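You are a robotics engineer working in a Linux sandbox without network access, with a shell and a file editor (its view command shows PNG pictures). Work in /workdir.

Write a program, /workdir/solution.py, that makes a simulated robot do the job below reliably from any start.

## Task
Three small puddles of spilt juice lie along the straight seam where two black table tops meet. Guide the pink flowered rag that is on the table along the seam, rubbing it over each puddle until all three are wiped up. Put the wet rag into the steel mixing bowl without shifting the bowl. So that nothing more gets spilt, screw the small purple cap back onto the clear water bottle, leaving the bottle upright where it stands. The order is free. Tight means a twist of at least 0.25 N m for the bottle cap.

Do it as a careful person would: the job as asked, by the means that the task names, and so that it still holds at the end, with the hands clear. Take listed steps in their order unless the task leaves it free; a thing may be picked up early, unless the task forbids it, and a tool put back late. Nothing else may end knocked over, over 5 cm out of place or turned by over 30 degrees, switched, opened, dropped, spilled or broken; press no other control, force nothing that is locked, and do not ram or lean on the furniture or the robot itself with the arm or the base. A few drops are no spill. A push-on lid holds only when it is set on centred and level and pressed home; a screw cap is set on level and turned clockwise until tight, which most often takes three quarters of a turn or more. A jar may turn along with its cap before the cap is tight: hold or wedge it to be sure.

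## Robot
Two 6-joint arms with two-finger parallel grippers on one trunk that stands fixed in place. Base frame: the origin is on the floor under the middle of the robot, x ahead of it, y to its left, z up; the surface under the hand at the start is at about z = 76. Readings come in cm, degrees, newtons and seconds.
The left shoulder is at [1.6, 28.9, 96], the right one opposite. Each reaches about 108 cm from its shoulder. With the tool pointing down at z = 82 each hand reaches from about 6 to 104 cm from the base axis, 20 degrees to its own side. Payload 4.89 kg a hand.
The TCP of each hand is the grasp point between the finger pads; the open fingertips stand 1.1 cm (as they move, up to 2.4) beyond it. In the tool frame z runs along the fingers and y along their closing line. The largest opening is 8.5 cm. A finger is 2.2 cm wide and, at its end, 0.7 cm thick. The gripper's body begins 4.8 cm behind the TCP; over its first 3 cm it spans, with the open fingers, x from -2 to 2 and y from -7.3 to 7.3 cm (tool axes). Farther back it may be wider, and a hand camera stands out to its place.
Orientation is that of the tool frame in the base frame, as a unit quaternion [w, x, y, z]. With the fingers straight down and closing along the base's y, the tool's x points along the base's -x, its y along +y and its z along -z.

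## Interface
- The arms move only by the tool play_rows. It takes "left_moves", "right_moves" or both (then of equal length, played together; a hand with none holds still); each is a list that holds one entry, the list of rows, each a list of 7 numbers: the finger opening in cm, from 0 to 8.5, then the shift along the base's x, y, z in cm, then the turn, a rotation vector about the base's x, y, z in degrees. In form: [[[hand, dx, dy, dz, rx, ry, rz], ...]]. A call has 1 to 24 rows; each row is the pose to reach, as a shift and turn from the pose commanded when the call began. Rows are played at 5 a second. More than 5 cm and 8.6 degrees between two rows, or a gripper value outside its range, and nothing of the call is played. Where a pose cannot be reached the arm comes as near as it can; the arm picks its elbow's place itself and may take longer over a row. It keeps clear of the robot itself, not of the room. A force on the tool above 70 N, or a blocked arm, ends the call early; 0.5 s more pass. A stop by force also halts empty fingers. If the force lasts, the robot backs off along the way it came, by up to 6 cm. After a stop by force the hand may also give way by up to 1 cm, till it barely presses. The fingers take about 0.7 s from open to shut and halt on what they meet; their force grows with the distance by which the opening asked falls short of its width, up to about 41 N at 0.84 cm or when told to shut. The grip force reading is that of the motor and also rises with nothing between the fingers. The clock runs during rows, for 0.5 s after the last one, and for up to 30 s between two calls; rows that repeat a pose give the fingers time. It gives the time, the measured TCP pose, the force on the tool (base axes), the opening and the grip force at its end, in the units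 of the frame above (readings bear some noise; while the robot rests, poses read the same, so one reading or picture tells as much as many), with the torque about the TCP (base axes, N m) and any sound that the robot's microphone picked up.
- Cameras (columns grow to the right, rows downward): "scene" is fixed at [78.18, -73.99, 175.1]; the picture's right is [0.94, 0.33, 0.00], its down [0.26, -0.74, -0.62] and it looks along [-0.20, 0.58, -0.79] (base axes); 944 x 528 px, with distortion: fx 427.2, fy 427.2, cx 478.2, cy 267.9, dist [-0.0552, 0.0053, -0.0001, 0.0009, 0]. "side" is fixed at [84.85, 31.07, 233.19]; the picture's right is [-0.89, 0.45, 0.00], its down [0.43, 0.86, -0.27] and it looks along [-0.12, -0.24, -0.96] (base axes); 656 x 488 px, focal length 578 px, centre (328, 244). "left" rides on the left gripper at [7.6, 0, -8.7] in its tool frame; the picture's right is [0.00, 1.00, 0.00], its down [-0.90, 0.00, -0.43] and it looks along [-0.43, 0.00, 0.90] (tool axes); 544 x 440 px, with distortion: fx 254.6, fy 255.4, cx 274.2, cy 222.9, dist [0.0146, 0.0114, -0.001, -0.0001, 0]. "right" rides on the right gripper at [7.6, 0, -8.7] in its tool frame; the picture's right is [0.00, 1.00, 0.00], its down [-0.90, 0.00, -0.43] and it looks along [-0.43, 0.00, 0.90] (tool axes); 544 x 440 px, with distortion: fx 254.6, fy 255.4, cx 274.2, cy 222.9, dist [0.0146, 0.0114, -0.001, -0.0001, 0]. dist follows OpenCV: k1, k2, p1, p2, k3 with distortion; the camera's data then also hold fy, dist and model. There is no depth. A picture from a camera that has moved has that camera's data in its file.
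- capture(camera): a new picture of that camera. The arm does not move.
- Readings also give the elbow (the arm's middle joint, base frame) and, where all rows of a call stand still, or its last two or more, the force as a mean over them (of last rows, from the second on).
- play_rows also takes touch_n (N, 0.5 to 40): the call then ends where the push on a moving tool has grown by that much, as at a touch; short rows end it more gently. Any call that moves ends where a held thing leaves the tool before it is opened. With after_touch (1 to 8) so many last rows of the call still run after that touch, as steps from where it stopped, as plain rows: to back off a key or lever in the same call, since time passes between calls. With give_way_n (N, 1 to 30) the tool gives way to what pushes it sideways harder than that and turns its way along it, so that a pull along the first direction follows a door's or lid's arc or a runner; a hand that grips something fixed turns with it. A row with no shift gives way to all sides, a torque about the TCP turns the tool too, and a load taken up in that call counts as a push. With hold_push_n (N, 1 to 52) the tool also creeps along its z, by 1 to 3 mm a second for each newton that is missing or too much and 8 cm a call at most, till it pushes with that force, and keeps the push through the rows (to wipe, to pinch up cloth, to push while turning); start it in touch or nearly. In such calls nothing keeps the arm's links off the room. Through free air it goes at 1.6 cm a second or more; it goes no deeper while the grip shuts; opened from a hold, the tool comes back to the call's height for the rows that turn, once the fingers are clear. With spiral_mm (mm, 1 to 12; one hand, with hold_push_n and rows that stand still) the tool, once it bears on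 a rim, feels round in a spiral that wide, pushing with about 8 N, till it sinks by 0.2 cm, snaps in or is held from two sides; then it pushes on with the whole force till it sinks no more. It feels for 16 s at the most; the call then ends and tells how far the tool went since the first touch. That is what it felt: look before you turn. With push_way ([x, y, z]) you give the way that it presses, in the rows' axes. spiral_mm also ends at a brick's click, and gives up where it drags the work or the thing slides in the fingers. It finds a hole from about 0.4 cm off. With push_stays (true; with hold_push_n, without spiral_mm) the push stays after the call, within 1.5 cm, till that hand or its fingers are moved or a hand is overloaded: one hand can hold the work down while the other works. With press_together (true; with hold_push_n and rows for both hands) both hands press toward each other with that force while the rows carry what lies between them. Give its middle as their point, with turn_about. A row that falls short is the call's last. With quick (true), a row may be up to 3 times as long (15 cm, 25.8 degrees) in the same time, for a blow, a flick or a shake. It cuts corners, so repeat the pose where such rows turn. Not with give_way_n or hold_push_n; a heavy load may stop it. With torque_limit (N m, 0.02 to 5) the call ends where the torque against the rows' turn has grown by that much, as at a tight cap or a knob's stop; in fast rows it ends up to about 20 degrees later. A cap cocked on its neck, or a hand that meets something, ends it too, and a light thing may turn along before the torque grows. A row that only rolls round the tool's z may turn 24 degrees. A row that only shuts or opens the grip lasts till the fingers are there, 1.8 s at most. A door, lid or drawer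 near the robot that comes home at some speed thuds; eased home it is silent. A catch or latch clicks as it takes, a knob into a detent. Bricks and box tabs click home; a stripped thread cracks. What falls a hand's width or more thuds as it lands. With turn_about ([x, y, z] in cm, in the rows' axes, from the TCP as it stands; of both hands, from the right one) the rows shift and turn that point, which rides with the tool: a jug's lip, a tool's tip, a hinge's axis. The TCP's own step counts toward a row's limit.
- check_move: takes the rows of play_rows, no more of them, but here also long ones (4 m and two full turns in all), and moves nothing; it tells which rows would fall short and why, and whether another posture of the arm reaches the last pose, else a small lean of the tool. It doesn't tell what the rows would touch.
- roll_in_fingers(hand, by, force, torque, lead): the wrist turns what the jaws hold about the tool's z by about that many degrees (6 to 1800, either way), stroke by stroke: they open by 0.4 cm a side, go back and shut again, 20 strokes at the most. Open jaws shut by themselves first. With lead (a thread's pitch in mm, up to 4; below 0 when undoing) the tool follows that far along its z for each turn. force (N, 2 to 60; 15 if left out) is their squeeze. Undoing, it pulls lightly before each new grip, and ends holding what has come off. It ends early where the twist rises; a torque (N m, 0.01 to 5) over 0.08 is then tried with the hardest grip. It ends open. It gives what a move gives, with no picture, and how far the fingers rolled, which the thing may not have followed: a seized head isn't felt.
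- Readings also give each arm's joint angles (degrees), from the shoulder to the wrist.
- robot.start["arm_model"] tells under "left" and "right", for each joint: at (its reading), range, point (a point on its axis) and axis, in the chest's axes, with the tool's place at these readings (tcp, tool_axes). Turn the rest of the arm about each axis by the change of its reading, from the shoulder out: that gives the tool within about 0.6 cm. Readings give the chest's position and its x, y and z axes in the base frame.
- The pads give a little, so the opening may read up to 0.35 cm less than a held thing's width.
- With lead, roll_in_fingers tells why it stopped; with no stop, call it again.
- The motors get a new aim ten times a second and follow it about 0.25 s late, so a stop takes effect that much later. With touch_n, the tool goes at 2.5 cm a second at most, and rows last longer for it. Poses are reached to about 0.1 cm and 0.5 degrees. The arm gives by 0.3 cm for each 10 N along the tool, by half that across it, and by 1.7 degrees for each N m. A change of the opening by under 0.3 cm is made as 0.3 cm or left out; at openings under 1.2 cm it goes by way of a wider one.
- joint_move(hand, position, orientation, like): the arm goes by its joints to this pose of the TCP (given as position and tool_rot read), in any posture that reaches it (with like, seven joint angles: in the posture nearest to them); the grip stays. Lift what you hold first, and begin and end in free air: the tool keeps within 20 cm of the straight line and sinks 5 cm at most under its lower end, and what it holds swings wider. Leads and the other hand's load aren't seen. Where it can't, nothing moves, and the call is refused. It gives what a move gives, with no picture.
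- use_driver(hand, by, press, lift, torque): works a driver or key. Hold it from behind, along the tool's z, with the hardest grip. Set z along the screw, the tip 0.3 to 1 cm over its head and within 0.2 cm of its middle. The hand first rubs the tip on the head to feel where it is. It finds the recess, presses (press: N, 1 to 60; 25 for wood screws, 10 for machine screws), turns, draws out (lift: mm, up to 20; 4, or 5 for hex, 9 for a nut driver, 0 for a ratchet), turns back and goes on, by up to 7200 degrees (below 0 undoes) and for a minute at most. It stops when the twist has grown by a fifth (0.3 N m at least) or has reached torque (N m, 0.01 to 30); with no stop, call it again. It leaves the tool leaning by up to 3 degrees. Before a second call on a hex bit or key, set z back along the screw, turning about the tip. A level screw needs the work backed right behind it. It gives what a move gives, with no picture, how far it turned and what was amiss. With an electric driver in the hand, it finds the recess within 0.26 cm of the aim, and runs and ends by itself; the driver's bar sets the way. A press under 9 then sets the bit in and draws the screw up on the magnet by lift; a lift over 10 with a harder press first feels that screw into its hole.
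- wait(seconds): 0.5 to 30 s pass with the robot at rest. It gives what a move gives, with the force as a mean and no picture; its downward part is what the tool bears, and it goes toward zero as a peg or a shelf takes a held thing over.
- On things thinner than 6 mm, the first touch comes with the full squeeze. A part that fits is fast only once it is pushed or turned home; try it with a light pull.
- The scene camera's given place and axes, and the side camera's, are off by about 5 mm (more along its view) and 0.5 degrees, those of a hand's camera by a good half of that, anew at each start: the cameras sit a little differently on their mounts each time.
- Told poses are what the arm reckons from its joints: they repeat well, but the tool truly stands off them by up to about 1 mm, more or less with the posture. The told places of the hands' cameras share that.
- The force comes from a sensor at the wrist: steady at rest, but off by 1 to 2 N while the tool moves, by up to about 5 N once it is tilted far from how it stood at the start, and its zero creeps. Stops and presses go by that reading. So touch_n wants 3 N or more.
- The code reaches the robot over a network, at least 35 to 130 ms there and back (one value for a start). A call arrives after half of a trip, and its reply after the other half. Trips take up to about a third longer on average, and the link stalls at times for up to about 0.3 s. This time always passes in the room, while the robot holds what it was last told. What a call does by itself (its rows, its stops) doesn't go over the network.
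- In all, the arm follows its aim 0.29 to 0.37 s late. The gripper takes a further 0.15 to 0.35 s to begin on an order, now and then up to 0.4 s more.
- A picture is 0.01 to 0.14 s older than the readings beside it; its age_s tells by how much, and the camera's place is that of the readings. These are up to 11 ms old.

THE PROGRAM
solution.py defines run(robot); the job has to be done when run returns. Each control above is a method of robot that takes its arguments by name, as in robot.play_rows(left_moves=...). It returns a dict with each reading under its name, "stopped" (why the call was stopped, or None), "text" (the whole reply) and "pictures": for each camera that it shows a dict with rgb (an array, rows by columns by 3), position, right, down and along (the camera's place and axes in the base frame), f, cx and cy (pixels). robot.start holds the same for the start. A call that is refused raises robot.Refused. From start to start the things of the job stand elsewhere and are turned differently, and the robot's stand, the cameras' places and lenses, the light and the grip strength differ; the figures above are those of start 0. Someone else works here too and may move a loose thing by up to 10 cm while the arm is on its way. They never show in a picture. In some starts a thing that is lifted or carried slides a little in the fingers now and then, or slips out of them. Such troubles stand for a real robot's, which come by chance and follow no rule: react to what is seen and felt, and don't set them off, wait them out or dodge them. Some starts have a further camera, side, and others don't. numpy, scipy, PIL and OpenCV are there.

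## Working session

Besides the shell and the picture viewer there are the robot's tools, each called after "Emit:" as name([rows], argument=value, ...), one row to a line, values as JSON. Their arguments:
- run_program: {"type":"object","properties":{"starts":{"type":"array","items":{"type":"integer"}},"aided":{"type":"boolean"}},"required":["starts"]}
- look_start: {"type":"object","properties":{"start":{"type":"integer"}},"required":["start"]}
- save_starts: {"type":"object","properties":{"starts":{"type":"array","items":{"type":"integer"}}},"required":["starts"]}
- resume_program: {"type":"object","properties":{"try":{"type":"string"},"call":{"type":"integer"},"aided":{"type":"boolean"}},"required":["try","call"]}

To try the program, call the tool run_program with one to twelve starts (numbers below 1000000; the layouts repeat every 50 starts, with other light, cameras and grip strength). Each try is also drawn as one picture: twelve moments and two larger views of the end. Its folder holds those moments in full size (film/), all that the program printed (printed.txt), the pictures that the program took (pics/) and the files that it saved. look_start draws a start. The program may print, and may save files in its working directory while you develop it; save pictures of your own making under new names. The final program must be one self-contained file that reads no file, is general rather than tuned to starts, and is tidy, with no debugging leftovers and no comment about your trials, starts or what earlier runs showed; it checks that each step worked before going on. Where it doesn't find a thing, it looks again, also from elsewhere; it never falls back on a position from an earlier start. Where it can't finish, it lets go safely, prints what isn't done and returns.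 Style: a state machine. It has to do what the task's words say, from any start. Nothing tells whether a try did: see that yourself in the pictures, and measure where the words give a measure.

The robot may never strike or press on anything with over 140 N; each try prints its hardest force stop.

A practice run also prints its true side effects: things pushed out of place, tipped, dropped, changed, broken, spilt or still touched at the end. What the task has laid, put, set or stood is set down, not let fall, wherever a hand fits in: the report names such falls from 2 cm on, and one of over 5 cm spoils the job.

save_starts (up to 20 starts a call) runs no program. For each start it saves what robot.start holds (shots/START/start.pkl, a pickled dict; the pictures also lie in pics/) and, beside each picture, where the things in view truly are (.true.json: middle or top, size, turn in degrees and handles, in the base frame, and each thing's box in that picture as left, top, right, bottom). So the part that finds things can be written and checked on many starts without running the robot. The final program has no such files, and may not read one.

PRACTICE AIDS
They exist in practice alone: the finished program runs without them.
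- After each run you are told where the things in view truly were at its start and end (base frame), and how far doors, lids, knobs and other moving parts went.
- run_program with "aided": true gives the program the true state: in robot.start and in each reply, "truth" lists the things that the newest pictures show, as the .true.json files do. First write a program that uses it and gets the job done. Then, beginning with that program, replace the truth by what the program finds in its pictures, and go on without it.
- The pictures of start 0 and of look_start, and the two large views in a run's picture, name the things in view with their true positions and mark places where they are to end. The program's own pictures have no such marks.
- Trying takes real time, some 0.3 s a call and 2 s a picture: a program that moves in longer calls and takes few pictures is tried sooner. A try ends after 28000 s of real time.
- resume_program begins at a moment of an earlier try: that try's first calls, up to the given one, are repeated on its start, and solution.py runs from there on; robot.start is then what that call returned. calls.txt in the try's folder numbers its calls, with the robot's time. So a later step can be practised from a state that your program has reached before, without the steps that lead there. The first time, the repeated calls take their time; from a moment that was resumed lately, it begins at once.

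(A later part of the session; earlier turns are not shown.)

```bash
cd /workdir/dev; cat src/e_job.py
```

```text
# ---------------------------------------------------------------- the job

class State(enum.Enum):
    """Each state is carried out by the Job's method of the same name, which returns the next state."""
    SURVEY = enum.auto()
    FIND_BOTTLE = enum.auto()
    FIND_CAP = enum.auto()
    SHIFT_CAP = enum.auto()
    TAKE_CAP = enum.auto()
    AIM_CAP = enum.auto()
    RETURN_CAP = enum.auto()
    SEAT_CAP = enum.auto()
    START_THREAD = enum.auto()
    RUN_DOWN = enum.auto()
    TIGHTEN = enum.auto()
    CHECK_CAP = enum.auto()
    FIND_RAG = enum.auto()
    TAKE_RAG = enum.auto()
    WIPE = enum.auto()
    CHECK_SEAM = enum.auto()
    STOW_RAG = enum.auto()
    CHECK_BOWL = enum.auto()
    DONE = enum.auto()


RAG_STATES = (State.FIND_RAG, State.TAKE_RAG, State.WIPE, State.CHECK_SEAM, State.STOW_RAG, State.CHECK_BOWL)
MOST_VISITS = 10
FINGERTIPS = 2.3     # how far the nearly shut fingers reach beyond the TCP
SEAT_DEPTH = 0.8     # how far the cap sinks over the neck before it rests on the thread
FRONT_YAW = 90.0     # the hand camera is then on the bottle's free side, toward the middle of the table
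TIGHT = 0.25


class Job:
    def __init__(self, robot):
        self.robot = robot
        reading = dict(robot.start)
        self.left, self.right = Arm(robot, "left", reading), Arm(robot, "right", reading)
        self.fixed = [name for name in robot.start["pictures"] if name not in ("left", "right")]
        self.visits = collections.Counter()
        self.todo = {"screw": "the cap is not screwed tight onto the bottle", "wipe": "the puddles are not wiped up",
                     "stow": "the rag is not in the bowl"}
        self.views = []
        self.puddles = self.rag = self.bowl = self.bucket = self.cap = self.bottle = None
        self.table = TABLE                      # the table's height as the left hand feels it
        self.mouth = self.mouth_seen = None     # the held cap's mouth in the tool frame, and as its camera sees it
        self.turned = 0.0                       # how far the cap has been screwed on

    def run(self):
        state = State.SURVEY
        while state is not State.DONE:
            self.visits[state] += 1
            try:
                if self.visits[state] > MOST_VISITS:
                    raise Stuck("it failed again and again")
                state = getattr(self, state.name.lower())()
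            except Slipped:
                print(f"Something slipped out of the fingers at {state.name}; looking for it.")
                self.robot.wait(seconds=2)
                state = State.FIND_RAG if state in RAG_STATES else State.FIND_CAP
            except (Stuck, self.robot.Refused) as trouble:
                print(f"Giving up at {state.name}: {trouble}.")
                self.let_go()
                state = State.DONE if state in RAG_STATES else State.FIND_RAG
        print("Not done: " + "; ".join(self.todo.values()) + "." if self.todo else "The job is done.")

    # ------------------------------------------------------------ shared steps

    def look(self, *cameras):
        return [View(self.robot.capture(camera=name)["pictures"][name]) for name in cameras]

    def look_ahead(self, arm):
        """The views from a hand and of the whole scene, which also tell whether the bowl has been moved."""
        views = self.look(arm.side, "scene")
        bowl = find_bowl(views)
        self.bowl = self.bowl if bowl is None else bowl
        return views

    @property
    def obstacles(self):
        shapes = ((self.bucket, BUCKET_RADIUS + 1, BUCKET_HEIGHT + 0.5), (self.bucket, 9.0, BUCKET_HEIGHT + 3),
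                  (self.bowl, BOWL_RADIUS + 0.3, BOWL_HEIGHT), (self.bottle, BOTTLE_RADIUS, BOTTLE_HEIGHT))
        return [(place, radius, TABLE + height) for place, radius, height in shapes if place is not None]

    def room(self, arm, place, tool):
        """The arm's least gap to the tall things when its fingertips are on the table at a place."""
        return arm.linkage.clearance(at(place, TABLE + 0.7) - 1.6 * tool[:, 2], tool, self.obstacles)

    def send(self, arm, position, rotation, step=4.5, lowest=27):
        arm.travel(position, rotation, self.obstacles, step, lowest)

    def park(self, arm):
        self.send(arm, at(arm.linkage.base + [32, 0], TABLE + 48), pointing(0), lowest=32)

    def other(self, arm):
        return self.right if arm is self.left else self.left

    def search(self, finder, what, views, arms):
        """Find a thing in the views or else from one lookout after another."""
        found = finder(views)
        for arm, (ahead, inward), yaw in itertools.product(arms, ((45, 25), (68, 25), (68, 0), (45, 0)), (0, 90)):
            if found is not None:
                break
            self.park(self.other(arm))
            base = arm.linkage.base
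            self.send(arm, at(base + [ahead, -inward * np.sign(base[1])], TABLE + 40), pointing(yaw))
            found = finder(self.look(arm.side, *self.fixed))
        if found is None:
            raise Stuck(f"{what} can't be found")
        return found

    def best_grip(self, arm, place, leans, yaws, room):
        """The least leaning hand pose that has so much room over a place on the table, or None."""
        if self.bowl is not None and np.linalg.norm(place - self.bowl) < 3.5:
            return min(map(pointing, yaws), key=lambda tool: tool[:2, 0] @ (place - self.bowl))
        for lean in leans:
            options = [(self.room(arm, place, tool), tool)
                       for tool in (pointing(yaw, side) for yaw in yaws for side in {lean, -lean})]
            gap, tool = max(options, key=lambda option: min(option[0], room + 3))
            if gap > room:
                return tool
        return None

    def put_down(self, arm, position, rotation, lowest=27):
        """Carry the load to a pose, lower it until it or the fingers touch, and leave it there."""
        self.send(arm, position + [0, 0, 2.0], rotation, step=3.0, lowest=lowest)
        if not arm.feel(position - [0, 0, 1.5], step=0.25):
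            raise Stuck("there is nothing to put the load down on")
        arm.grip(5.2)
        arm.rise(6)

    def let_go(self):
        """Put whatever the hands hold back where it was taken, and clear them."""
        for arm in (self.left, self.right):
            try:
                if arm.load:
                    self.put_down(arm, arm.load.position, arm.load.rotation)
                elif arm.width > arm.opening + 0.5:
                    arm.grip(min(arm.width + 1.0, 8.5))
                self.park(arm)
            except (Slipped, Stuck, self.robot.Refused) as trouble:
                print(f"The {arm.side} hand can't be cleared: {trouble!r}")

    # ------------------------------------------------------------ states: looking round

    def survey(self):
        views = [View(picture) for picture in self.robot.start["pictures"].values()]
        self.bucket = find_bucket(views)
        self.park(self.left)
        self.park(self.right)
        self.views = views + self.look("left", "right", "scene")
        self.bucket = find_bucket(self.views)
        self.puddles = find_puddles(self.views)
        self.bowl = self.search(find_bowl, "the bowl", self.views, [self.right, self.left])
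        DEBUG("survey", self.bucket, self.bowl, self.puddles)
        return State.FIND_BOTTLE

    def find_bottle(self):
        arm = self.left
        views = self.views if self.visits[State.FIND_BOTTLE] == 1 else self.look("left", *self.fixed)
        guess = self.search(find_bottle, "the bottle", views, [arm])
        self.send(arm, at(guess - 14 * heading(FRONT_YAW)[:2], TABLE + 36), pointing(FRONT_YAW))
        self.bottle = find_bottle(self.look("left"))
        DEBUG("bottle", guess, self.bottle)
        return State.FIND_BOTTLE if self.bottle is None else State.FIND_CAP

    def find_cap(self):
        for arm in (self.left, self.right):
            if arm.position[2] < TABLE + 25:
                arm.fly(at(arm.position, TABLE + 27), arm.rotation)
            if arm.opening < 5.2:
                arm.grip(5.2)
        self.views = self.look("left", "right", *self.fixed)
        self.cap = self.search(find_cap, "the cap", self.views, [self.left, self.right])
        return State.SHIFT_CAP if self.upright_yaw(self.cap, 2.5) is None else State.TAKE_CAP

    # ------------------------------------------------------------ states: fetching the cap

    def upright_yaw(self, place, room):
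        """A yaw from which the left hand can turn a quarter round upright over a place, or None."""
        return next((yaw for yaw in (0, -45, 45, 80, -90)
                     if all(self.room(self.left, place, pointing(yaw + more)) > room for more in (0, 45, 90))), None)

    def free_spots(self):
        """Bare places on the table, among the things known to be on it, the nearest to the cap first."""
        points = grid(WORK_AREA, 0.5, TABLE)
        known = [place for place in (self.bowl, self.bucket, self.bottle, self.cap) if place is not None]
        known += [] if self.puddles is None else list(self.puddles)
        corners = cv2.convexHull(np.round((np.array(known) - points[0, 0, :2]) / 0.5).astype(np.int32))
        among = cv2.dilate(cv2.fillConvexPoly(np.zeros(points.shape[:2], np.uint8), corners, 1), disc(14))
        bare = np.any([bare_table(view, points) for view in self.views], 0)
        spots = points[::4, ::4][(cv2.erode(bare.astype(np.uint8), disc(11)) & among)[::4, ::4] > 0, :2]
        return spots[np.argsort(np.linalg.norm(spots - self.cap, axis=1))]

    def grasp_cap(self, arm, tool):
        """Close in on the cap, feel for the table beside it and shut the fingers; False if it isn't held."""
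        self.park(self.other(arm))
        arm.opening = 5.2
        self.send(arm, at(self.cap, TABLE + 27), tool)
        bowl = self.bowl
        self.look_ahead(arm)
        if bowl is not None and np.linalg.norm(self.bowl - bowl) > 2:
            return False
        self.send(arm, at(self.cap, TABLE + 1) - 7 * tool[:, 2], tool)
        seen = find_cap(self.look(arm.side))
        if seen is None or np.linalg.norm(seen - self.cap) > 2:
            return False
        self.cap = seen
        aim = at(seen, TABLE + 0.5) - 1.6 * tool[:, 2]
        arm.move(aim + [0, 0, 2.3], tool)
        arm.move(aim + [0, 0, 0.7], step=0.5, touch_n=3)
        if not arm.feel(aim - [0, 0, 1.2], step=0.2) or arm.position[2] > aim[2] + 0.9:
            return False
        self.table = arm.position[2] - 2.0
        arm.play((0, 0, 0.42))
        return self.pinch_cap(arm)

    @staticmethod
    def pinch_cap(arm):
        arm.grip(0)
        if not arm.hold(2 * CAP_RADIUS - 0.35, 2 * CAP_RADIUS + 0.35):
            arm.grip(5.2)
        return arm.load is not None

    def shift_cap(self):
        """Move the cap to where the left hand can take it upright."""
        yaws = sorted(range(-90, 166, 15), key=abs)
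        for arm, leans in ((self.right, (0, 10, 20, 30)), (self.left, (15, 30))):
            tool = self.best_grip(arm, self.cap, leans, yaws, 2.5)
            if tool is not None:
                break
        else:
            raise Stuck("the cap lies where no hand can get at it")
        yaw = np.degrees(np.arctan2(-tool[1, 0], -tool[0, 0]))
        turns = [turn([0, 0, other - yaw]) @ tool for other in sorted(yaws[::2], key=lambda other: abs(other - yaw))]
        for spot in self.free_spots():
            if self.upright_yaw(spot, 3.5) is not None:
                end = next((end for end in turns if self.room(arm, spot, end) > 3.5), None)
                if end is not None:
                    break
        else:
            raise Stuck("there is no free place to take the cap from")
        DEBUG("shift", arm.side, self.cap, yaw, spot)
        if not self.grasp_cap(arm, tool):
            return State.FIND_CAP
        self.put_down(arm, at(spot - 1.6 * end[:2, 2], arm.position[2]), end, lowest=6)
        self.cap = spot
        return State.TAKE_CAP

    def take_cap(self):
        """Grasp the cap twice, crosswise, which centres it in the hand."""
        arm, yaw = self.left, self.upright_yaw(self.cap, 2.0)
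        if yaw is None or not self.grasp_cap(arm, pointing(yaw)):
            return State.FIND_CAP
        middle = arm.position + 1.7 * arm.rotation[:, 2]
        place = at(middle, arm.position[2])
        arm.grip(4.2)
        arm.move(place, pointing(yaw + 90))
        arm.settle(place, pointing(yaw + 90), within=0.08)
        if not self.pinch_cap(arm):
            return State.FIND_CAP
        self.mouth = np.array([(middle - arm.position) @ arm.rotation[:, 0], 0, arm.position[2] - self.table])
        self.mouth_seen = fit_held_cap(*self.look("left"), arm.position, arm.rotation)
        if self.mouth_seen is None:
            return State.RETURN_CAP
        arm.rise(4, step=2.0)
        return State.AIM_CAP

    def return_cap(self):
        """Put the cap down again, to take it anew."""
        self.put_down(self.left, self.left.load.position, self.left.load.rotation)
        return State.FIND_CAP

    # ------------------------------------------------------------ states: screwing the cap on

    def follow_cap(self, view):
        """Take note of any slide of the cap in the fingers; False if it no longer sits well enough."""
        arm = self.left
        seen = fit_held_cap(view, arm.position, arm.rotation)
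        DEBUG("held", seen, self.mouth_seen, self.mouth)
        if seen is None:
            return False
        slide = (seen - self.mouth_seen) * [1, 0, 1]
        sight = unit(seen - (view.origin - arm.position) @ arm.rotation)
        if np.linalg.norm(slide) > 0.28 or np.linalg.norm(np.cross(slide, sight)) > 0.06:
            self.mouth, self.mouth_seen = self.mouth + slide, seen
        return abs(self.mouth[0]) < 0.5 and 1.1 < self.mouth[2] < 2.85

    def aim_cap(self):
        """Find the bottle's axis from several yaws, which cancels the error in the hand camera's mounting."""
        arm = self.left
        height = self.table + BOTTLE_HEIGHT + max(self.mouth[2], 2.4) + 1.0
        self.send(arm, at(self.bottle - 4 * heading(FRONT_YAW)[:2], height), pointing(FRONT_YAW), step=3.5)
        view, = self.look("left")
        if not self.follow_cap(view):
            return State.RETURN_CAP
        guess = fit_bottle(view, self.bottle)
        if guess is None:
            self.bottle = self.search(find_bottle, "the bottle", [view] + self.look(*self.fixed), [arm])
            return State.AIM_CAP
        self.bottle = guess
        equations, places = [], []
        for yaw in FRONT_YAW + np.array([-70, -25, 25, 70]):
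            arm.fly(at(guess, height), pointing(yaw))
            view, = self.look("left")
            if not self.follow_cap(view):
                return State.RETURN_CAP
            place = fit_bottle(view, guess)
            DEBUG("fit", yaw, place)
            if place is not None:
                equations.append(np.c_[np.eye(2), pointing(yaw)[:2, :2]])
                places.append(place)
        if len(places) < 3:
            return State.AIM_CAP
        equations, places = np.vstack(equations), np.concatenate(places)
        solution = np.linalg.lstsq(equations, places, rcond=None)[0]
        DEBUG("axis", solution, equations @ solution - places, self.mouth, self.table)
        if abs(equations @ solution - places).max() > 0.2:
            return State.AIM_CAP
        self.bottle = solution[:2]
        return State.SEAT_CAP

    def seat_cap(self):
        """Lower the cap onto the neck. Where it lands on the rim, try the likeliest place not yet tried."""
        arm, tool = self.left, pointing(FRONT_YAW + 40)
        rim = self.table + BOTTLE_HEIGHT
        places = grid(around(self.bottle, 0.45), 0.01, rim)[..., :2]
        belief = np.exp(-np.linalg.norm(places - self.bottle, axis=-1) / 0.07)
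        for _ in range(20):
            target, _ = best_cell(cv2.filter2D(belief, -1, disc(5).astype(float)), places)
            over = at(target, rim + 0.4) - tool @ self.mouth
            arm.move(over, tool)
            arm.settle(over, tool)
            touched = arm.feel(arm.position - [0, 0, 1.8], step=0.1)
            sits_well = self.follow_cap(*self.look("left"))
            mouth = arm.position + arm.rotation @ self.mouth
            DEBUG("peck", target - self.bottle, mouth - at(self.bottle, rim), touched)
            if touched and sits_well and abs(rim - SEAT_DEPTH - mouth[2]) < 0.3:
                self.bottle = mouth[:2]
                return State.START_THREAD
            arm.rise(max(rim - mouth[2], 0) + 0.4, step=0.5)
            if not sits_well:
                return State.RETURN_CAP
            if not touched:
                break
            belief *= 1 - 0.9 * np.exp(-(np.linalg.norm(places - mouth[:2], axis=-1) / 0.06) ** 4)
        return State.AIM_CAP

    def over_cap(self, yaw, gap):
        """The pose that has the fingertips a little above the cap on the bottle."""
        top = self.table + BOTTLE_HEIGHT - SEAT_DEPTH + CAP_HEIGHT
        return self.left.linkage.within_reach(at(self.bottle, top + FINGERTIPS + gap), pointing(yaw))

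    def start_thread(self):
        arm = self.left
        force = float(np.clip(0.4 * arm.read("grip_force"), 6, 12))
        arm.load = None
        arm.push(force, rows=8)
        before = arm.yaw
        arm.play(rotate=(0, 0, -80), rows=16, hold_push_n=force, torque_limit=0.15,
                 turn_about=(arm.rotation @ self.mouth).tolist())
        self.turned = before - arm.yaw
        arm.push(1.5, rows=6)
        arm.grip(3.8)
        arm.fly(*self.over_cap(arm.yaw, 0.45))
        return State.RUN_DOWN

    def touch_cap(self, yaw, opening):
        """Set the fingertips on the cap's top; False if that is not at the height of a cap on its thread."""
        arm, over = self.left, self.over_cap(yaw, 0.4)
        if arm.opening != opening:
            arm.grip(opening)
        if arm.width > opening + 0.7:
            raise Stuck("the cap sits too high on the neck")
        arm.move(*over)
        arm.settle(*over, within=0.06)
        touched = arm.feel(arm.position - [0, 0, 1.2], step=0.15)
        DEBUG("top", arm.position[2] - over[0][2] + 0.4)
        return touched and arm.position[2] > over[0][2] - 0.85

    def press(self, force):
        """Press on the cap, so that the table holds the bottle. Returns the lean taken out of the bent arm."""
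        arm = self.left
        arm.push(force, rows=8)
        lean = np.degrees(np.cross(arm.rotation[:, 2], [0, 0, -1]))
        shift = at(self.bottle - (arm.position + FINGERTIPS * arm.rotation[:, 2])[:2], 0)
        arm.play(shift, lean, rows=3, hold_push_n=force, turn_about=[0, 0, -FINGERTIPS])
        return lean

    def stop_pressing(self, lean):
        arm = self.left
        arm.play(rotate=-lean, rows=6, hold_push_n=3, turn_about=[0, 0, -FINGERTIPS])
        clear = self.over_cap(arm.yaw, 0.45)
        for _ in range(4):
            if arm.position[2] < clear[0][2] - 0.2:
                arm.move(*clear, step=0.3)

    def run_down(self):
        arm = self.left
        if not self.touch_cap(FRONT_YAW + 70, 1.5):
            return State.FIND_CAP
        slack, before, snug = arm.twist, arm.yaw, False
        lean = self.press(20)
        while not snug and before - arm.yaw < 125:
            snug = not arm.play(rotate=(0, 0, -35), rows=7, hold_push_n=20, torque_limit=0.1) or arm.twist - slack > 0.1
        self.turned += before - arm.yaw
        DEBUG("run down", self.turned, arm.twist - slack)
        self.stop_pressing(lean)
        return State.TIGHTEN if snug else State.RUN_DOWN

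    def tighten(self):
        arm = self.left
        opening, forces = (0, (20, 36, 50)) if self.visits[State.TIGHTEN] % 2 else (1.5, (20, 41))
        if not self.touch_cap(FRONT_YAW + 30, opening):
            return State.FIND_CAP
        slack = arm.twist
        lean = sum(self.press(force) for force in forces)
        twists = []
        while len(twists) < 7 and max(twists, default=0) < TIGHT + 0.06:
            arm.play(rotate=(0, 0, -5), rows=3, hold_push_n=forces[-1])
            twists.append(arm.twist - slack)
        DEBUG("twists", np.round(twists, 3))
        self.stop_pressing(lean)
        return State.TIGHTEN if max(twists) < TIGHT + 0.03 else State.CHECK_CAP

    def check_cap(self):
        arm = self.left
        arm.fly(arm.position - 3 * heading(FRONT_YAW) + [0, 0, 0.3], pointing(FRONT_YAW))
        arm.grip(5.2)
        view, = self.look("left")
        place = fit_bottle(view, self.bottle)
        top = view.sample(grid(around(self.bottle, 0.8), 0.1, self.table + BOTTLE_HEIGHT + 0.5))
        DEBUG("check cap", place, is_purple(top).mean())
        if place is None or is_purple(top).mean() < 0.5:
            raise Stuck("the bottle doesn't stand there with its cap on")
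        del self.todo["screw"]
        arm.fly(arm.position - 8 * heading(FRONT_YAW), arm.rotation)
        return State.FIND_RAG

    # ------------------------------------------------------------ states: the rag

    def find_rag(self):
        arm = self.right
        self.park(self.left)
        if arm.position[2] < TABLE + 25:
            arm.fly(at(arm.position, TABLE + 30), arm.rotation)
        arm.grip(6.0)
        views = self.look("right", *self.fixed)
        if self.puddles is None:
            self.puddles = self.search(find_puddles, "the puddles", views, [arm])
        self.rag = self.search(find_rag, "the rag", views, [arm, self.left])
        return State.TAKE_RAG

    def take_rag(self):
        """Pinch the rag up near its middle."""
        arm = self.right
        self.park(self.left)
        self.send(arm, at(self.rag - [4, 0], TABLE + 26), pointing(0))
        seen = list(rag_patches(self.look_ahead(arm)[0]))
        if not seen:
            return State.FIND_RAG
        middle, _, points, inset = max(seen, key=lambda patch: patch[1])
        inner = points[inset >= min(3.0, inset.max()), :2]
        for place in inner[np.argsort(np.linalg.norm(inner - middle, axis=1))][::25]:
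            tool = self.best_grip(arm, place, (0, 10, 20), (0, 45, 90, 135, -45, -90), 2.0)
            if tool is not None:
                break
        else:
            raise Stuck("the rag lies where the hand can't get at it")
        self.send(arm, at(place, TABLE + 9), tool)
        if is_pink(self.look("right")[0].sample(grid(around(place, 3), 0.3, TABLE + 1.5))).mean() < 0.5:
            return State.FIND_RAG
        arm.move(at(place, TABLE + 6), tool)
        arm.move(at(place, TABLE), step=1.0, touch_n=4)
        arm.push(6, rows=4)
        arm.opening = 0
        arm.push(6, rows=8)
        if not arm.hold(0.12, 2.5):
            arm.grip(6.0)
            return State.FIND_RAG
        arm.fly(at(place, TABLE + 27), tool, step=3.0)
        return State.WIPE if "wipe" in self.todo and self.visits[State.CHECK_SEAM] < 3 else State.STOW_RAG

    def seam(self):
        """The ends of a stroke over all the puddles, the far one first, and the way across it to the left."""
        way = unit(self.puddles[-1] - self.puddles[0])
        return np.array([self.puddles[-1] + 7 * way, self.puddles[0] - 6 * way]), np.array([-way[1], way[0]])

    def wipe(self):
        arm, tool = self.right, pointing(90)
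        ends, across = self.seam()
        self.send(arm, at(ends[0], TABLE + 27), tool)
        self.look_ahead(arm)
        gaps = {lane: min(self.room(arm, place + lane * across, tool) for place in np.linspace(*ends, 8))
                for lane in np.arange(-3, 1.6, 0.5)}
        lanes = [lane for lane, gap in gaps.items() if gap > (4.5 if lane > 0 else 1.5)]
        DEBUG("lanes", gaps)
        if not lanes:
            raise Stuck("there is no room for the hand along the seam")
        for stroke, wish in enumerate((0, 0, -1.5, 1.5, 0, 0)):
            lane = min(lanes, key=lambda free: abs(free - wish))
            start, end = (ends[::-1] if stroke % 2 else ends) + lane * across
            if stroke == 0:
                arm.fly(at(start, TABLE + 5.5), tool, step=3.5)
                arm.move(at(start, TABLE), step=1.0, touch_n=4)
            for place in (start, end):
                if np.linalg.norm(place - arm.position[:2]) > 0.7:
                    arm.move(at(place, arm.position[2]), step=1.5, hold_push_n=8)
        arm.fly(at(arm.position, TABLE + 27), tool, step=3.5)
        return State.CHECK_SEAM

    def check_seam(self):
        ends, across = self.seam()
        for aside in (14, 17, 20):
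            self.send(self.right, at(ends.mean(0) + aside * across, TABLE + 20 + aside), pointing(90))
            left = juice_left(*self.look("right"), ends)
            if left is not None:
                break
        DEBUG("juice left", left)
        if left is not None and left < 0.5:
            del self.todo["wipe"]
        return State.WIPE if "wipe" in self.todo and self.visits[State.CHECK_SEAM] < 3 else State.STOW_RAG

    def stow_rag(self):
        arm, tool = self.right, pointing(90)
        for height in (33, 26):
            self.send(arm, at(self.bowl, TABLE + height), tool, step=3.5)
            bowl = self.search(find_bowl, "the bowl", self.look("right", "scene"), [arm])
            moved, self.bowl = np.linalg.norm(bowl - self.bowl), bowl
            if moved > 1.5:
                return State.STOW_RAG
        arm.move(at(self.bowl, TABLE + 7), tool, step=2.0, touch_n=4)
        arm.grip(5.0)
        arm.fly(at(self.bowl, TABLE + 20), tool, step=3.0)
        return State.CHECK_BOWL

    def check_bowl(self):
        arm = self.right
        arm.opening = 8.5
        self.send(arm, at(self.bowl + 8 * heading(90)[:2], TABLE + 36), pointing(90))
        if not rag_in_bowl(self.look_ahead(arm)[0], self.bowl):
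            return State.FIND_RAG
        del self.todo["stow"]
        return State.DONE


def run(robot):
    Job(robot).run()
```

```bash
cd /workdir/dev; ls; for f in x_e3.py x_e4.py x_e5.py x_caponly.py; do echo "#### $f"; cat $f; done
```

```text
a.png
b.png
build.sh
common.py
e1.py
e2.py
e3.py
e4.py
e5.py
e6.py
explib.py
kin.py
mkx.sh
sheet_left.png
sheet_right.png
sheet_scene.png
sheet_side.png
src
st.py
t1.py
t10.py
t11.py
t2.py
t3.py
t4.py
t5.py
t6.py
t7.py
t8.py
t9.py
v1.py
v2.py
v3.py
x_caponly.py
x_e1.py
x_e2.py
x_e3.py
x_e4.py
x_e5.py
x_model.py
x_t.py
#### x_e3.py
def _run(self):
    TRUTH(self)
Job.run=_run
#### x_e4.py
def _press(self,opening,force,yaw=120):
    arm=self.left
    self.touch_cap(yaw,opening)
    give=0.04; 
    for k in range(8):
        f0=arm.read('contact_force')[2]
        missing=force-f0
        if missing<2: break
        lean=np.degrees(np.cross(arm.rotation[:,2],[0,0,-1]))
        d=0.055*min(missing,18)
        shift=at(self.bottle-(arm.position+FINGERTIPS*arm.rotation[:,2])[:2],-d)
        arm.play(shift,lean,rows=3,turn_about=[0,0,-FINGERTIPS])
def _clear(self):
    arm=self.left
    clear=self.over_cap(arm.yaw,.45)
    for _ in range(9):
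        if arm.position[2] < clear[0][2] - 0.2:
            arm.move(*clear, step=0.3)
def _run(self):
    arm=self.left
    self.table=76.1; self.bottle=np.array([87.066,46.02])
    TRUTH(self)
    for opening,force,lim in ((0,62,.28),(0,62,.32),(0,62,.36),(0.6,58,.36),(1.0,52,.36),(1.0,60,.4)):
        DEBUG('----',opening,force,lim)
        _press(self,opening,force)
        arm.play(rotate=(0,0,-20),rows=5,torque_limit=lim)
        TRUTH(self)
        _clear(self)
        TRUTH(self)
Job.run=_run
#### x_e5.py
def _cap(self):
    for cam in ('left','scene','side'):
        try: o=self.robot.r.capture(camera=cam)
        except Exception: continue
        for t in o.get('truth',[]):
            if t['name']=='bottle cap':
                DEBUG('   CAP',cam,{k:v for k,v in t.items() if k in('centre','yaw','tilt','size','up')}); return t
def _run(self):
    arm=self.left; arm.opening=0
    self.bucket=np.array([60.6,50.3]); self.bottle=np.array([92.2,41.1]); self.bowl=np.array(_BOWL)
    rng=np.random.default_rng(1)
    for k in range(16):
        goal=np.array([85,-6.,103+5*rng.random()]) if k<9 else np.array([92.2+rng.normal()*.4,41.1+rng.normal()*.4,103])
        self.send(arm,goal,pointing(90))
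        arm.opening=3.6
        if k%2 and k<9: arm.play((-3,13,0),rows=4)
        else: arm.play(rows=3)
        self.robot.r.wait(seconds=3)
        arm.grip(5.2)
        DEBUG('DROP',k,goal)
        t=_cap(self)
        if t is None: break
        c=np.array(t['centre'])
        if c[2]>78 or c[2]<75: break
        yaw=90 if c[1]>25 else 0
        for h in (27,8):
            self.send(arm,at(c,TABLE+h),pointing(yaw),lowest=27); t=_cap(self) or t
        c=np.array(t['centre'])
        arm.move(at(c,TABLE+4),pointing(yaw),step=2,touch_n=4)
        arm.feel(at(c,TABLE+2.5),.3)
        arm.grip(0); arm.rise(4)
        if not 1<arm.width<3.5: break
Job.run=_run
_BOWL=[58.9, -2.3]
#### x_caponly.py
Job.find_rag = lambda self: State.DONE
```

```bash
cd /workdir/dev; for f in common.py t8.py t9.py t10.py t11.py; do echo "#### $f"; cat $f; done; ls ../runs; cat /tmp/rel.py
```

```text
#### common.py
import pickle, json, glob, numpy as np, cv2, os
def load(n):
    s=pickle.load(open(f'/workdir/shots/{n}/start.pkl','rb'))
    t={}
    for f in glob.glob(f'/workdir/shots/{n}/pics/*.true.json'):
        for th in json.load(open(f))['things']:
            t[th['name']]=th
    return s,t
def pics(s):
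    return s['pictures'] if 'pictures' in s else {k:s[k] for k in ('scene','side','left','right') if k in s}
def save(name,rgb): cv2.imwrite(name,cv2.cvtColor(np.ascontiguousarray(rgb),cv2.COLOR_RGB2BGR))
def sheet(ims,cols):
    h=max(i.shape[0] for i in ims);w=max(i.shape[1] for i in ims)
    rows=(len(ims)+cols-1)//cols
    S=np.zeros((rows*h,cols*w,3),np.uint8)
    for k,i in enumerate(ims):
        S[k//cols*h:k//cols*h+i.shape[0],k%cols*w:k%cols*w+i.shape[1]]=i
    return S
def proj(p,X):
    X=np.atleast_2d(np.asarray(X,float))-p['position']
    z=X@p['along'];x=X@p['right']/z;y=X@p['down']/z
    d=p.get('dist')
    if d is not None:
        k1,k2,p1,p2,k3=d;r2=x*x+y*y;g=1+k1*r2+k2*r2**2+k3*r2**3
        x,y=x*g+2*p1*x*y+p2*(r2+2*x*x),y*g+p1*(r2+2*y*y)+2*p2*x*y
    return np.stack([p['f']*x+p['cx'],p.get('fy',p['f'])*y+p['cy']],1)
def ray(p,uv):
    uv=np.atleast_2d(np.asarray(uv,float))
    K=np.array([[p['f'],0,p['cx']],[0,p.get('fy',p['f']),p['cy']],[0,0,1]])
    d=np.array(p.get('dist',np.zeros(5)),float)
    n=cv2.undistortPoints(uv.reshape(-1,1,2),K,d).reshape(-1,2)
    r=n[:,:1]*np.array(p['right'])+n[:,1:]*np.array(p['down'])+np.array(p['along'])
    return r/np.linalg.norm(r,axis=1,keepdims=True)
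def onz(p,uv,z):
    r=ray(p,uv);return p['position']+r*((z-p['position'][2])/r[:,2])[:,None]
def crop(p,X,half,sc):
    u,v=proj(p,X)[0]
    M=np.array([[sc,0,-sc*(u-half)],[0,sc,-sc*(v-half)]])
    return cv2.warpAffine(p['rgb'],M,(int(2*half*sc),int(2*half*sc)),flags=cv2.INTER_CUBIC)
def tri(obs):
    A=np.zeros((3,3));b=np.zeros(3)
    for o,r in obs:
        M=np.eye(3)-np.outer(r,r);A+=M;b+=M@o
    return np.linalg.solve(A,b)
def loadpic(path):
    p=json.load(open(path[:-4]+'.json'))
    for k in('position','right','down','along'):p[k]=np.array(p[k],float)
    p['rgb']=cv2.cvtColor(cv2.imread(path),cv2.COLOR_BGR2RGB);p['name']=os.path.basename(path)[:-4];return p
def runpics(run,cam='*'):
    return [loadpic(f) for f in sorted(glob.glob(f'/workdir/runs/{run}/pics/*_{cam}.png'))]
def lab(p,sc=1):
    im=cv2.resize(p['rgb'],None,fx=sc,fy=sc,interpolation=cv2.INTER_AREA if sc<1 else cv2.INTER_CUBIC).copy()
    cv2.putText(im,p['name'],(5,15),0,0.5,(255,255,0));return im
def ortho(p,x0,x1,y0,y1,res,z=76.):
    xs=np.arange(x0,x1,res);ys=np.arange(y0,y1,res)
    G=np.stack(np.meshgrid(xs,ys[::-1]),-1).reshape(-1,2)
    uv=proj(p,np.c_[G,np.full(len(G),z)]).reshape(len(ys),len(xs),2).astype(np.float32)
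    return cv2.remap(p['rgb'],uv[...,0],uv[...,1],cv2.INTER_CUBIC)
#### t8.py
import re,glob,sys,ast
from common import *
src=''.join(open(f).read() for f in sorted(glob.glob('src/[a-e]_*.py')))
DEBUG=lambda *a:None
exec(src)
def captures(run):
    L=open(f'../runs/{run}/log.txt').read().split('\n')
    files=sorted(glob.glob(f'../runs/{run}/pics/*_left.png'))[1:]
    idx=[i for i,l in enumerate(L) if 'capture left' in l]
    assert len(idx)==len(files),(run,len(idx),len(files))
    for i,f in zip(idx,files):
        b=re.search(r"'water bottle', (\[[^]]*\])",L[i])
        yield f,L[i+1:i+3],(np.array(ast.literal_eval(b[1])) if b else None)
if __name__=='__main__':
  ims=[]
  for run in sorted(os.path.basename(d) for d in glob.glob('../runs/015_*')):
    for f,nxt,b in captures(run):
        fit=[l for l in nxt if l.startswith('fit')]
        if fit and 'None' in fit[0]:
            p=loadpic(f); v=View(p)
            print(run,f[-12:],fit[0],b,fit_bottle(v,b[:2]))
            im=p['rgb'].copy()
            pl,n=label_outline(v,b[:2],BOTTLE_RADIUS)
            c=pl.mean(0); sc=3;half=55
            M=np.array([[sc,0,-sc*(c[0]-half)],[0,sc,-sc*(c[1]-half)]])
            im=cv2.warpAffine(im,M,(2*half*sc,2*half*sc),flags=cv2.INTER_CUBIC)
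            for q in pl: cv2.circle(im,tuple(np.round(M@np.r_[q,1]).astype(int)),1,(0,255,0),-1)
            cv2.putText(im,run[4:]+' '+fit[0],(5,15),0,.5,(255,255,0)); ims.append(im)
  save('/tmp/a.png',sheet(ims,4))
#### t9.py
from t8 import *
import t8
DATA=[]
for run in sorted(os.path.basename(d) for d in glob.glob('../runs/015_*')):
    L=open(f'../runs/{run}/log.txt').read().split('\n')
    i=[k for k,l in enumerate(L) if 'start_thread' in l][0]
    pk=L[i-1]; ax=[l for l in L[:i] if l.startswith('axis')][-1]
    num=lambda s:[float(x) for x in re.findall(r'-?\d+\.\d*(?:e-?\d+)?',s)]
    seat=np.array(num(ax)[:2])+num(pk)[2:4]
    grp=[]
    for f,nxt,b in captures(run):
        fit=[l for l in nxt if l.startswith('fit')]
        if fit:
            yaw=float(fit[0].split()[1])
            if yaw==20: grp=[]; DATA.append((run,seat,grp))
            grp.append((yaw,View(loadpic(f))))
def fitb(view,xy,chan,free=True,thr=.7):
    creamy=chan(view.rgb).astype(np.float32)
    change=np.zeros(3)
    def outline(trial): return label_outline(view, xy + trial[:2], BOTTLE_RADIUS + trial[2])
    rb=.2 if free else 1e-3
    for reach in (10.0, 5.0, 2.5, 2.0):
        places, normals = outline(change)
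        edges = steepest_falls(view, creamy, places, normals, reach)
        fit = least_squares(lambda trial: np.sum((outline(trial)[0] - edges) * normals, 1), change,loss="soft_l1", f_scale=0.2, bounds=([-2, -2, -rb], [2, 2, rb]))
        change = fit.x
    return xy + change[:2], np.mean(abs(fit.fun) < 0.5), change[2]
CH={'old':lambda c:c@np.float32([1,.5,-1]),'G':lambda c:c[...,1],'G-.5B':lambda c:c@np.float32([0,1,-.5]),'G-.75B':lambda c:c@np.float32([0,1,-.75]),
 'min-.7B':lambda c:np.minimum(c[...,0],c[...,1]*1.08)-.7*c[...,2],'mix':lambda c:c@np.float32([.3,1,-.9]),'logG':lambda c:np.log(c[...,1]+8)-.6*np.log(c[...,2]+8)}
if __name__=='__main__':
  for name,ch in CH.items():
   for free in (True,):
    errs=[];inl=[];res=[];rad=[]
    for run,seat,grp in DATA:
        E=[];P=[]
        for yaw,v in grp:
            p,q,r=fitb(v,seat+[.3,.3],ch,free); inl.append(q);rad.append(r)
            if q>.7: E.append(np.c_[np.eye(2),pointing(yaw)[:2,:2]]);P.append(p)
        if len(P)>=3:
            E=np.vstack(E);P=np.concatenate(P);s=np.linalg.lstsq(E,P,rcond=None)[0]
            errs.append(seat-s[:2]);res.append(abs(E@s-P).max())
    errs=np.array(errs);inl=np.array(inl)
    print(name,free,'n',len(errs),'/',len(DATA),'fail',(inl<=.7).sum(),'inl',np.percentile(inl,[0,10,50]).round(2),'bias',errs.mean(0).round(3),'sd',errs.std(0).round(3),'res',np.mean(res).round(3),np.max(res).round(3),'rad',np.mean(rad).round(3),np.std(rad).round(3))
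#### t10.py
from t9 import *
import t9
rng=np.random.default_rng(0)
ch=CH['mix']
for R0,free in ((3.1,True),(3.25,True),(3.25,False),(3.35,False),(3.15,False)):
    t9.BOTTLE_RADIUS=R0
    errs=[];inl=[];res=[];rad=[]
    for run,seat,grp in DATA:
        E=[];P=[]
        for yaw,v in grp:
            p,q,r=fitb(v,seat+[.3,.3],ch,free); inl.append(q);rad.append(r)
            if q>.5: E.append(np.c_[np.eye(2),pointing(yaw)[:2,:2]]);P.append(p)
        if len(P)>=3:
            E=np.vstack(E);P=np.concatenate(P);s=np.linalg.lstsq(E,P,rcond=None)[0]
            errs.append(seat-s[:2]);res.append(abs(E@s-P).max())
    errs=np.array(errs);inl=np.array(inl)
    print(R0,free,'n',len(errs),'inl',np.percentile(inl,[0,10,50]).round(2),'bias',errs.mean(0).round(3),'sd',errs.std(0).round(3),'res',np.mean(res).round(3),np.max(res).round(3),'rad',np.mean(rad).round(3),np.std(rad).round(3))
    print(errs[:,1].round(2))
t9.BOTTLE_RADIUS=3.25
out=[]
for run,seat,grp in DATA:
    for yaw,v in grp:
        p0,q0,_=fitb(v,seat,ch)
        for d in (1,2,3,6):
            p,q,_=fitb(v,seat+d*heading(rng.uniform(0,360))[:2],ch); out.append((d,np.linalg.norm(p-p0),q))
out=np.array(out)
for d in (1,2,3,6):
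    o=out[out[:,0]==d]; bad=o[:,1]>.2
    print(d,'converged',1-bad.mean(),'bad inliers',np.sort(o[bad,2])[::-1][:8].round(2))
#### t11.py
from t8 import *
ims=[]
for run,names in (('015_start49',['043_left','044_right','045_scene','046_side']),('015_start12',None),('015_start0',None)):
    if names is None:
        fs=sorted(glob.glob(f'../runs/{run}/pics/*.png')); k=[i for i,f in enumerate(fs) if 'right' in f and not os.path.basename(f).startswith('000')][1]
        names=[os.path.basename(f)[:-4] for f in fs[k-1:k+3]]
    print(names)
    P=[loadpic(f'../runs/{run}/pics/{n}.png') for n in names]; V=[View(p) for p in P]
    pts=grid(WORK_AREA,.5,TABLE)
    B=[bare_table(v,pts) for v in V]
    bare=np.any(B,0)
    rgb=np.nan_to_num(V[0].pixels(V[0].project(pts),V[0].rgb)); r2=np.nan_to_num(V[2].pixels(V[2].project(pts),V[2].rgb))
    d=cv2.distanceTransform(bare.astype(np.uint8),cv2.DIST_L2,5)*.5
    m=np.dstack([bare*90+(d>5.5)*80+(d>7.5)*80]*3)
    ims+=[cv2.resize(x.astype(np.uint8)[::-1],None,fx=1.5,fy=1.5,interpolation=0) for x in (r2,m)]
save('/tmp/a.png',sheet(ims,6))
s,t=load(0)
for k,v in t.items(): print(k,v.get('centre'),v.get('size'),v.get('yaw'),v.get('foot_top_z'))
004_start1
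005_start1
006_start1
007_start1
008_start1
009_start1
010_start1
011_start1
012_start2
012_start8
013_start8
014_start0
014_start16
014_start3
014_start6
015_start0
015_start11
015_start12
015_start15
015_start18
015_start26
015_start3
015_start31
015_start38
015_start49
015_start6
015_start8
016_start31
017_start31
018_start31
019_start31
020_start18
021_start18
022_start12
import re,sys,ast,glob
for d in sys.argv[1:]:
    L=open(d+'/log.txt').read().split('\n')
    def tr(l):
        b=re.search(r"'water bottle', (\[[^]]*\]), ([-\d.]+)",l); c=re.search(r"'bottle cap', (\[[^]]*\]), ([-\d.]+)",l)
        return (float(b[2]),float(c[2]),b[1]) if b and c else None
    i=[k for k,l in enumerate(L) if 'start_thread' in l]
    if not i: continue
    i=i[-1]
    a=[tr(l) for l in L[:i] if tr(l)][-1]; e=[tr(l) for l in L[i:] if tr(l)]
    if not e: continue
    e=e[-1]
    rel=((a[1]-a[0])-(e[1]-e[0]))%360
    print(d,'rel',rel,'bottle',a[0]-e[0],a[2],e[2],[l[:60] for l in L if l.startswith('twists')],[l[9:14] for l in L if l.startswith('run down')][-1])
```

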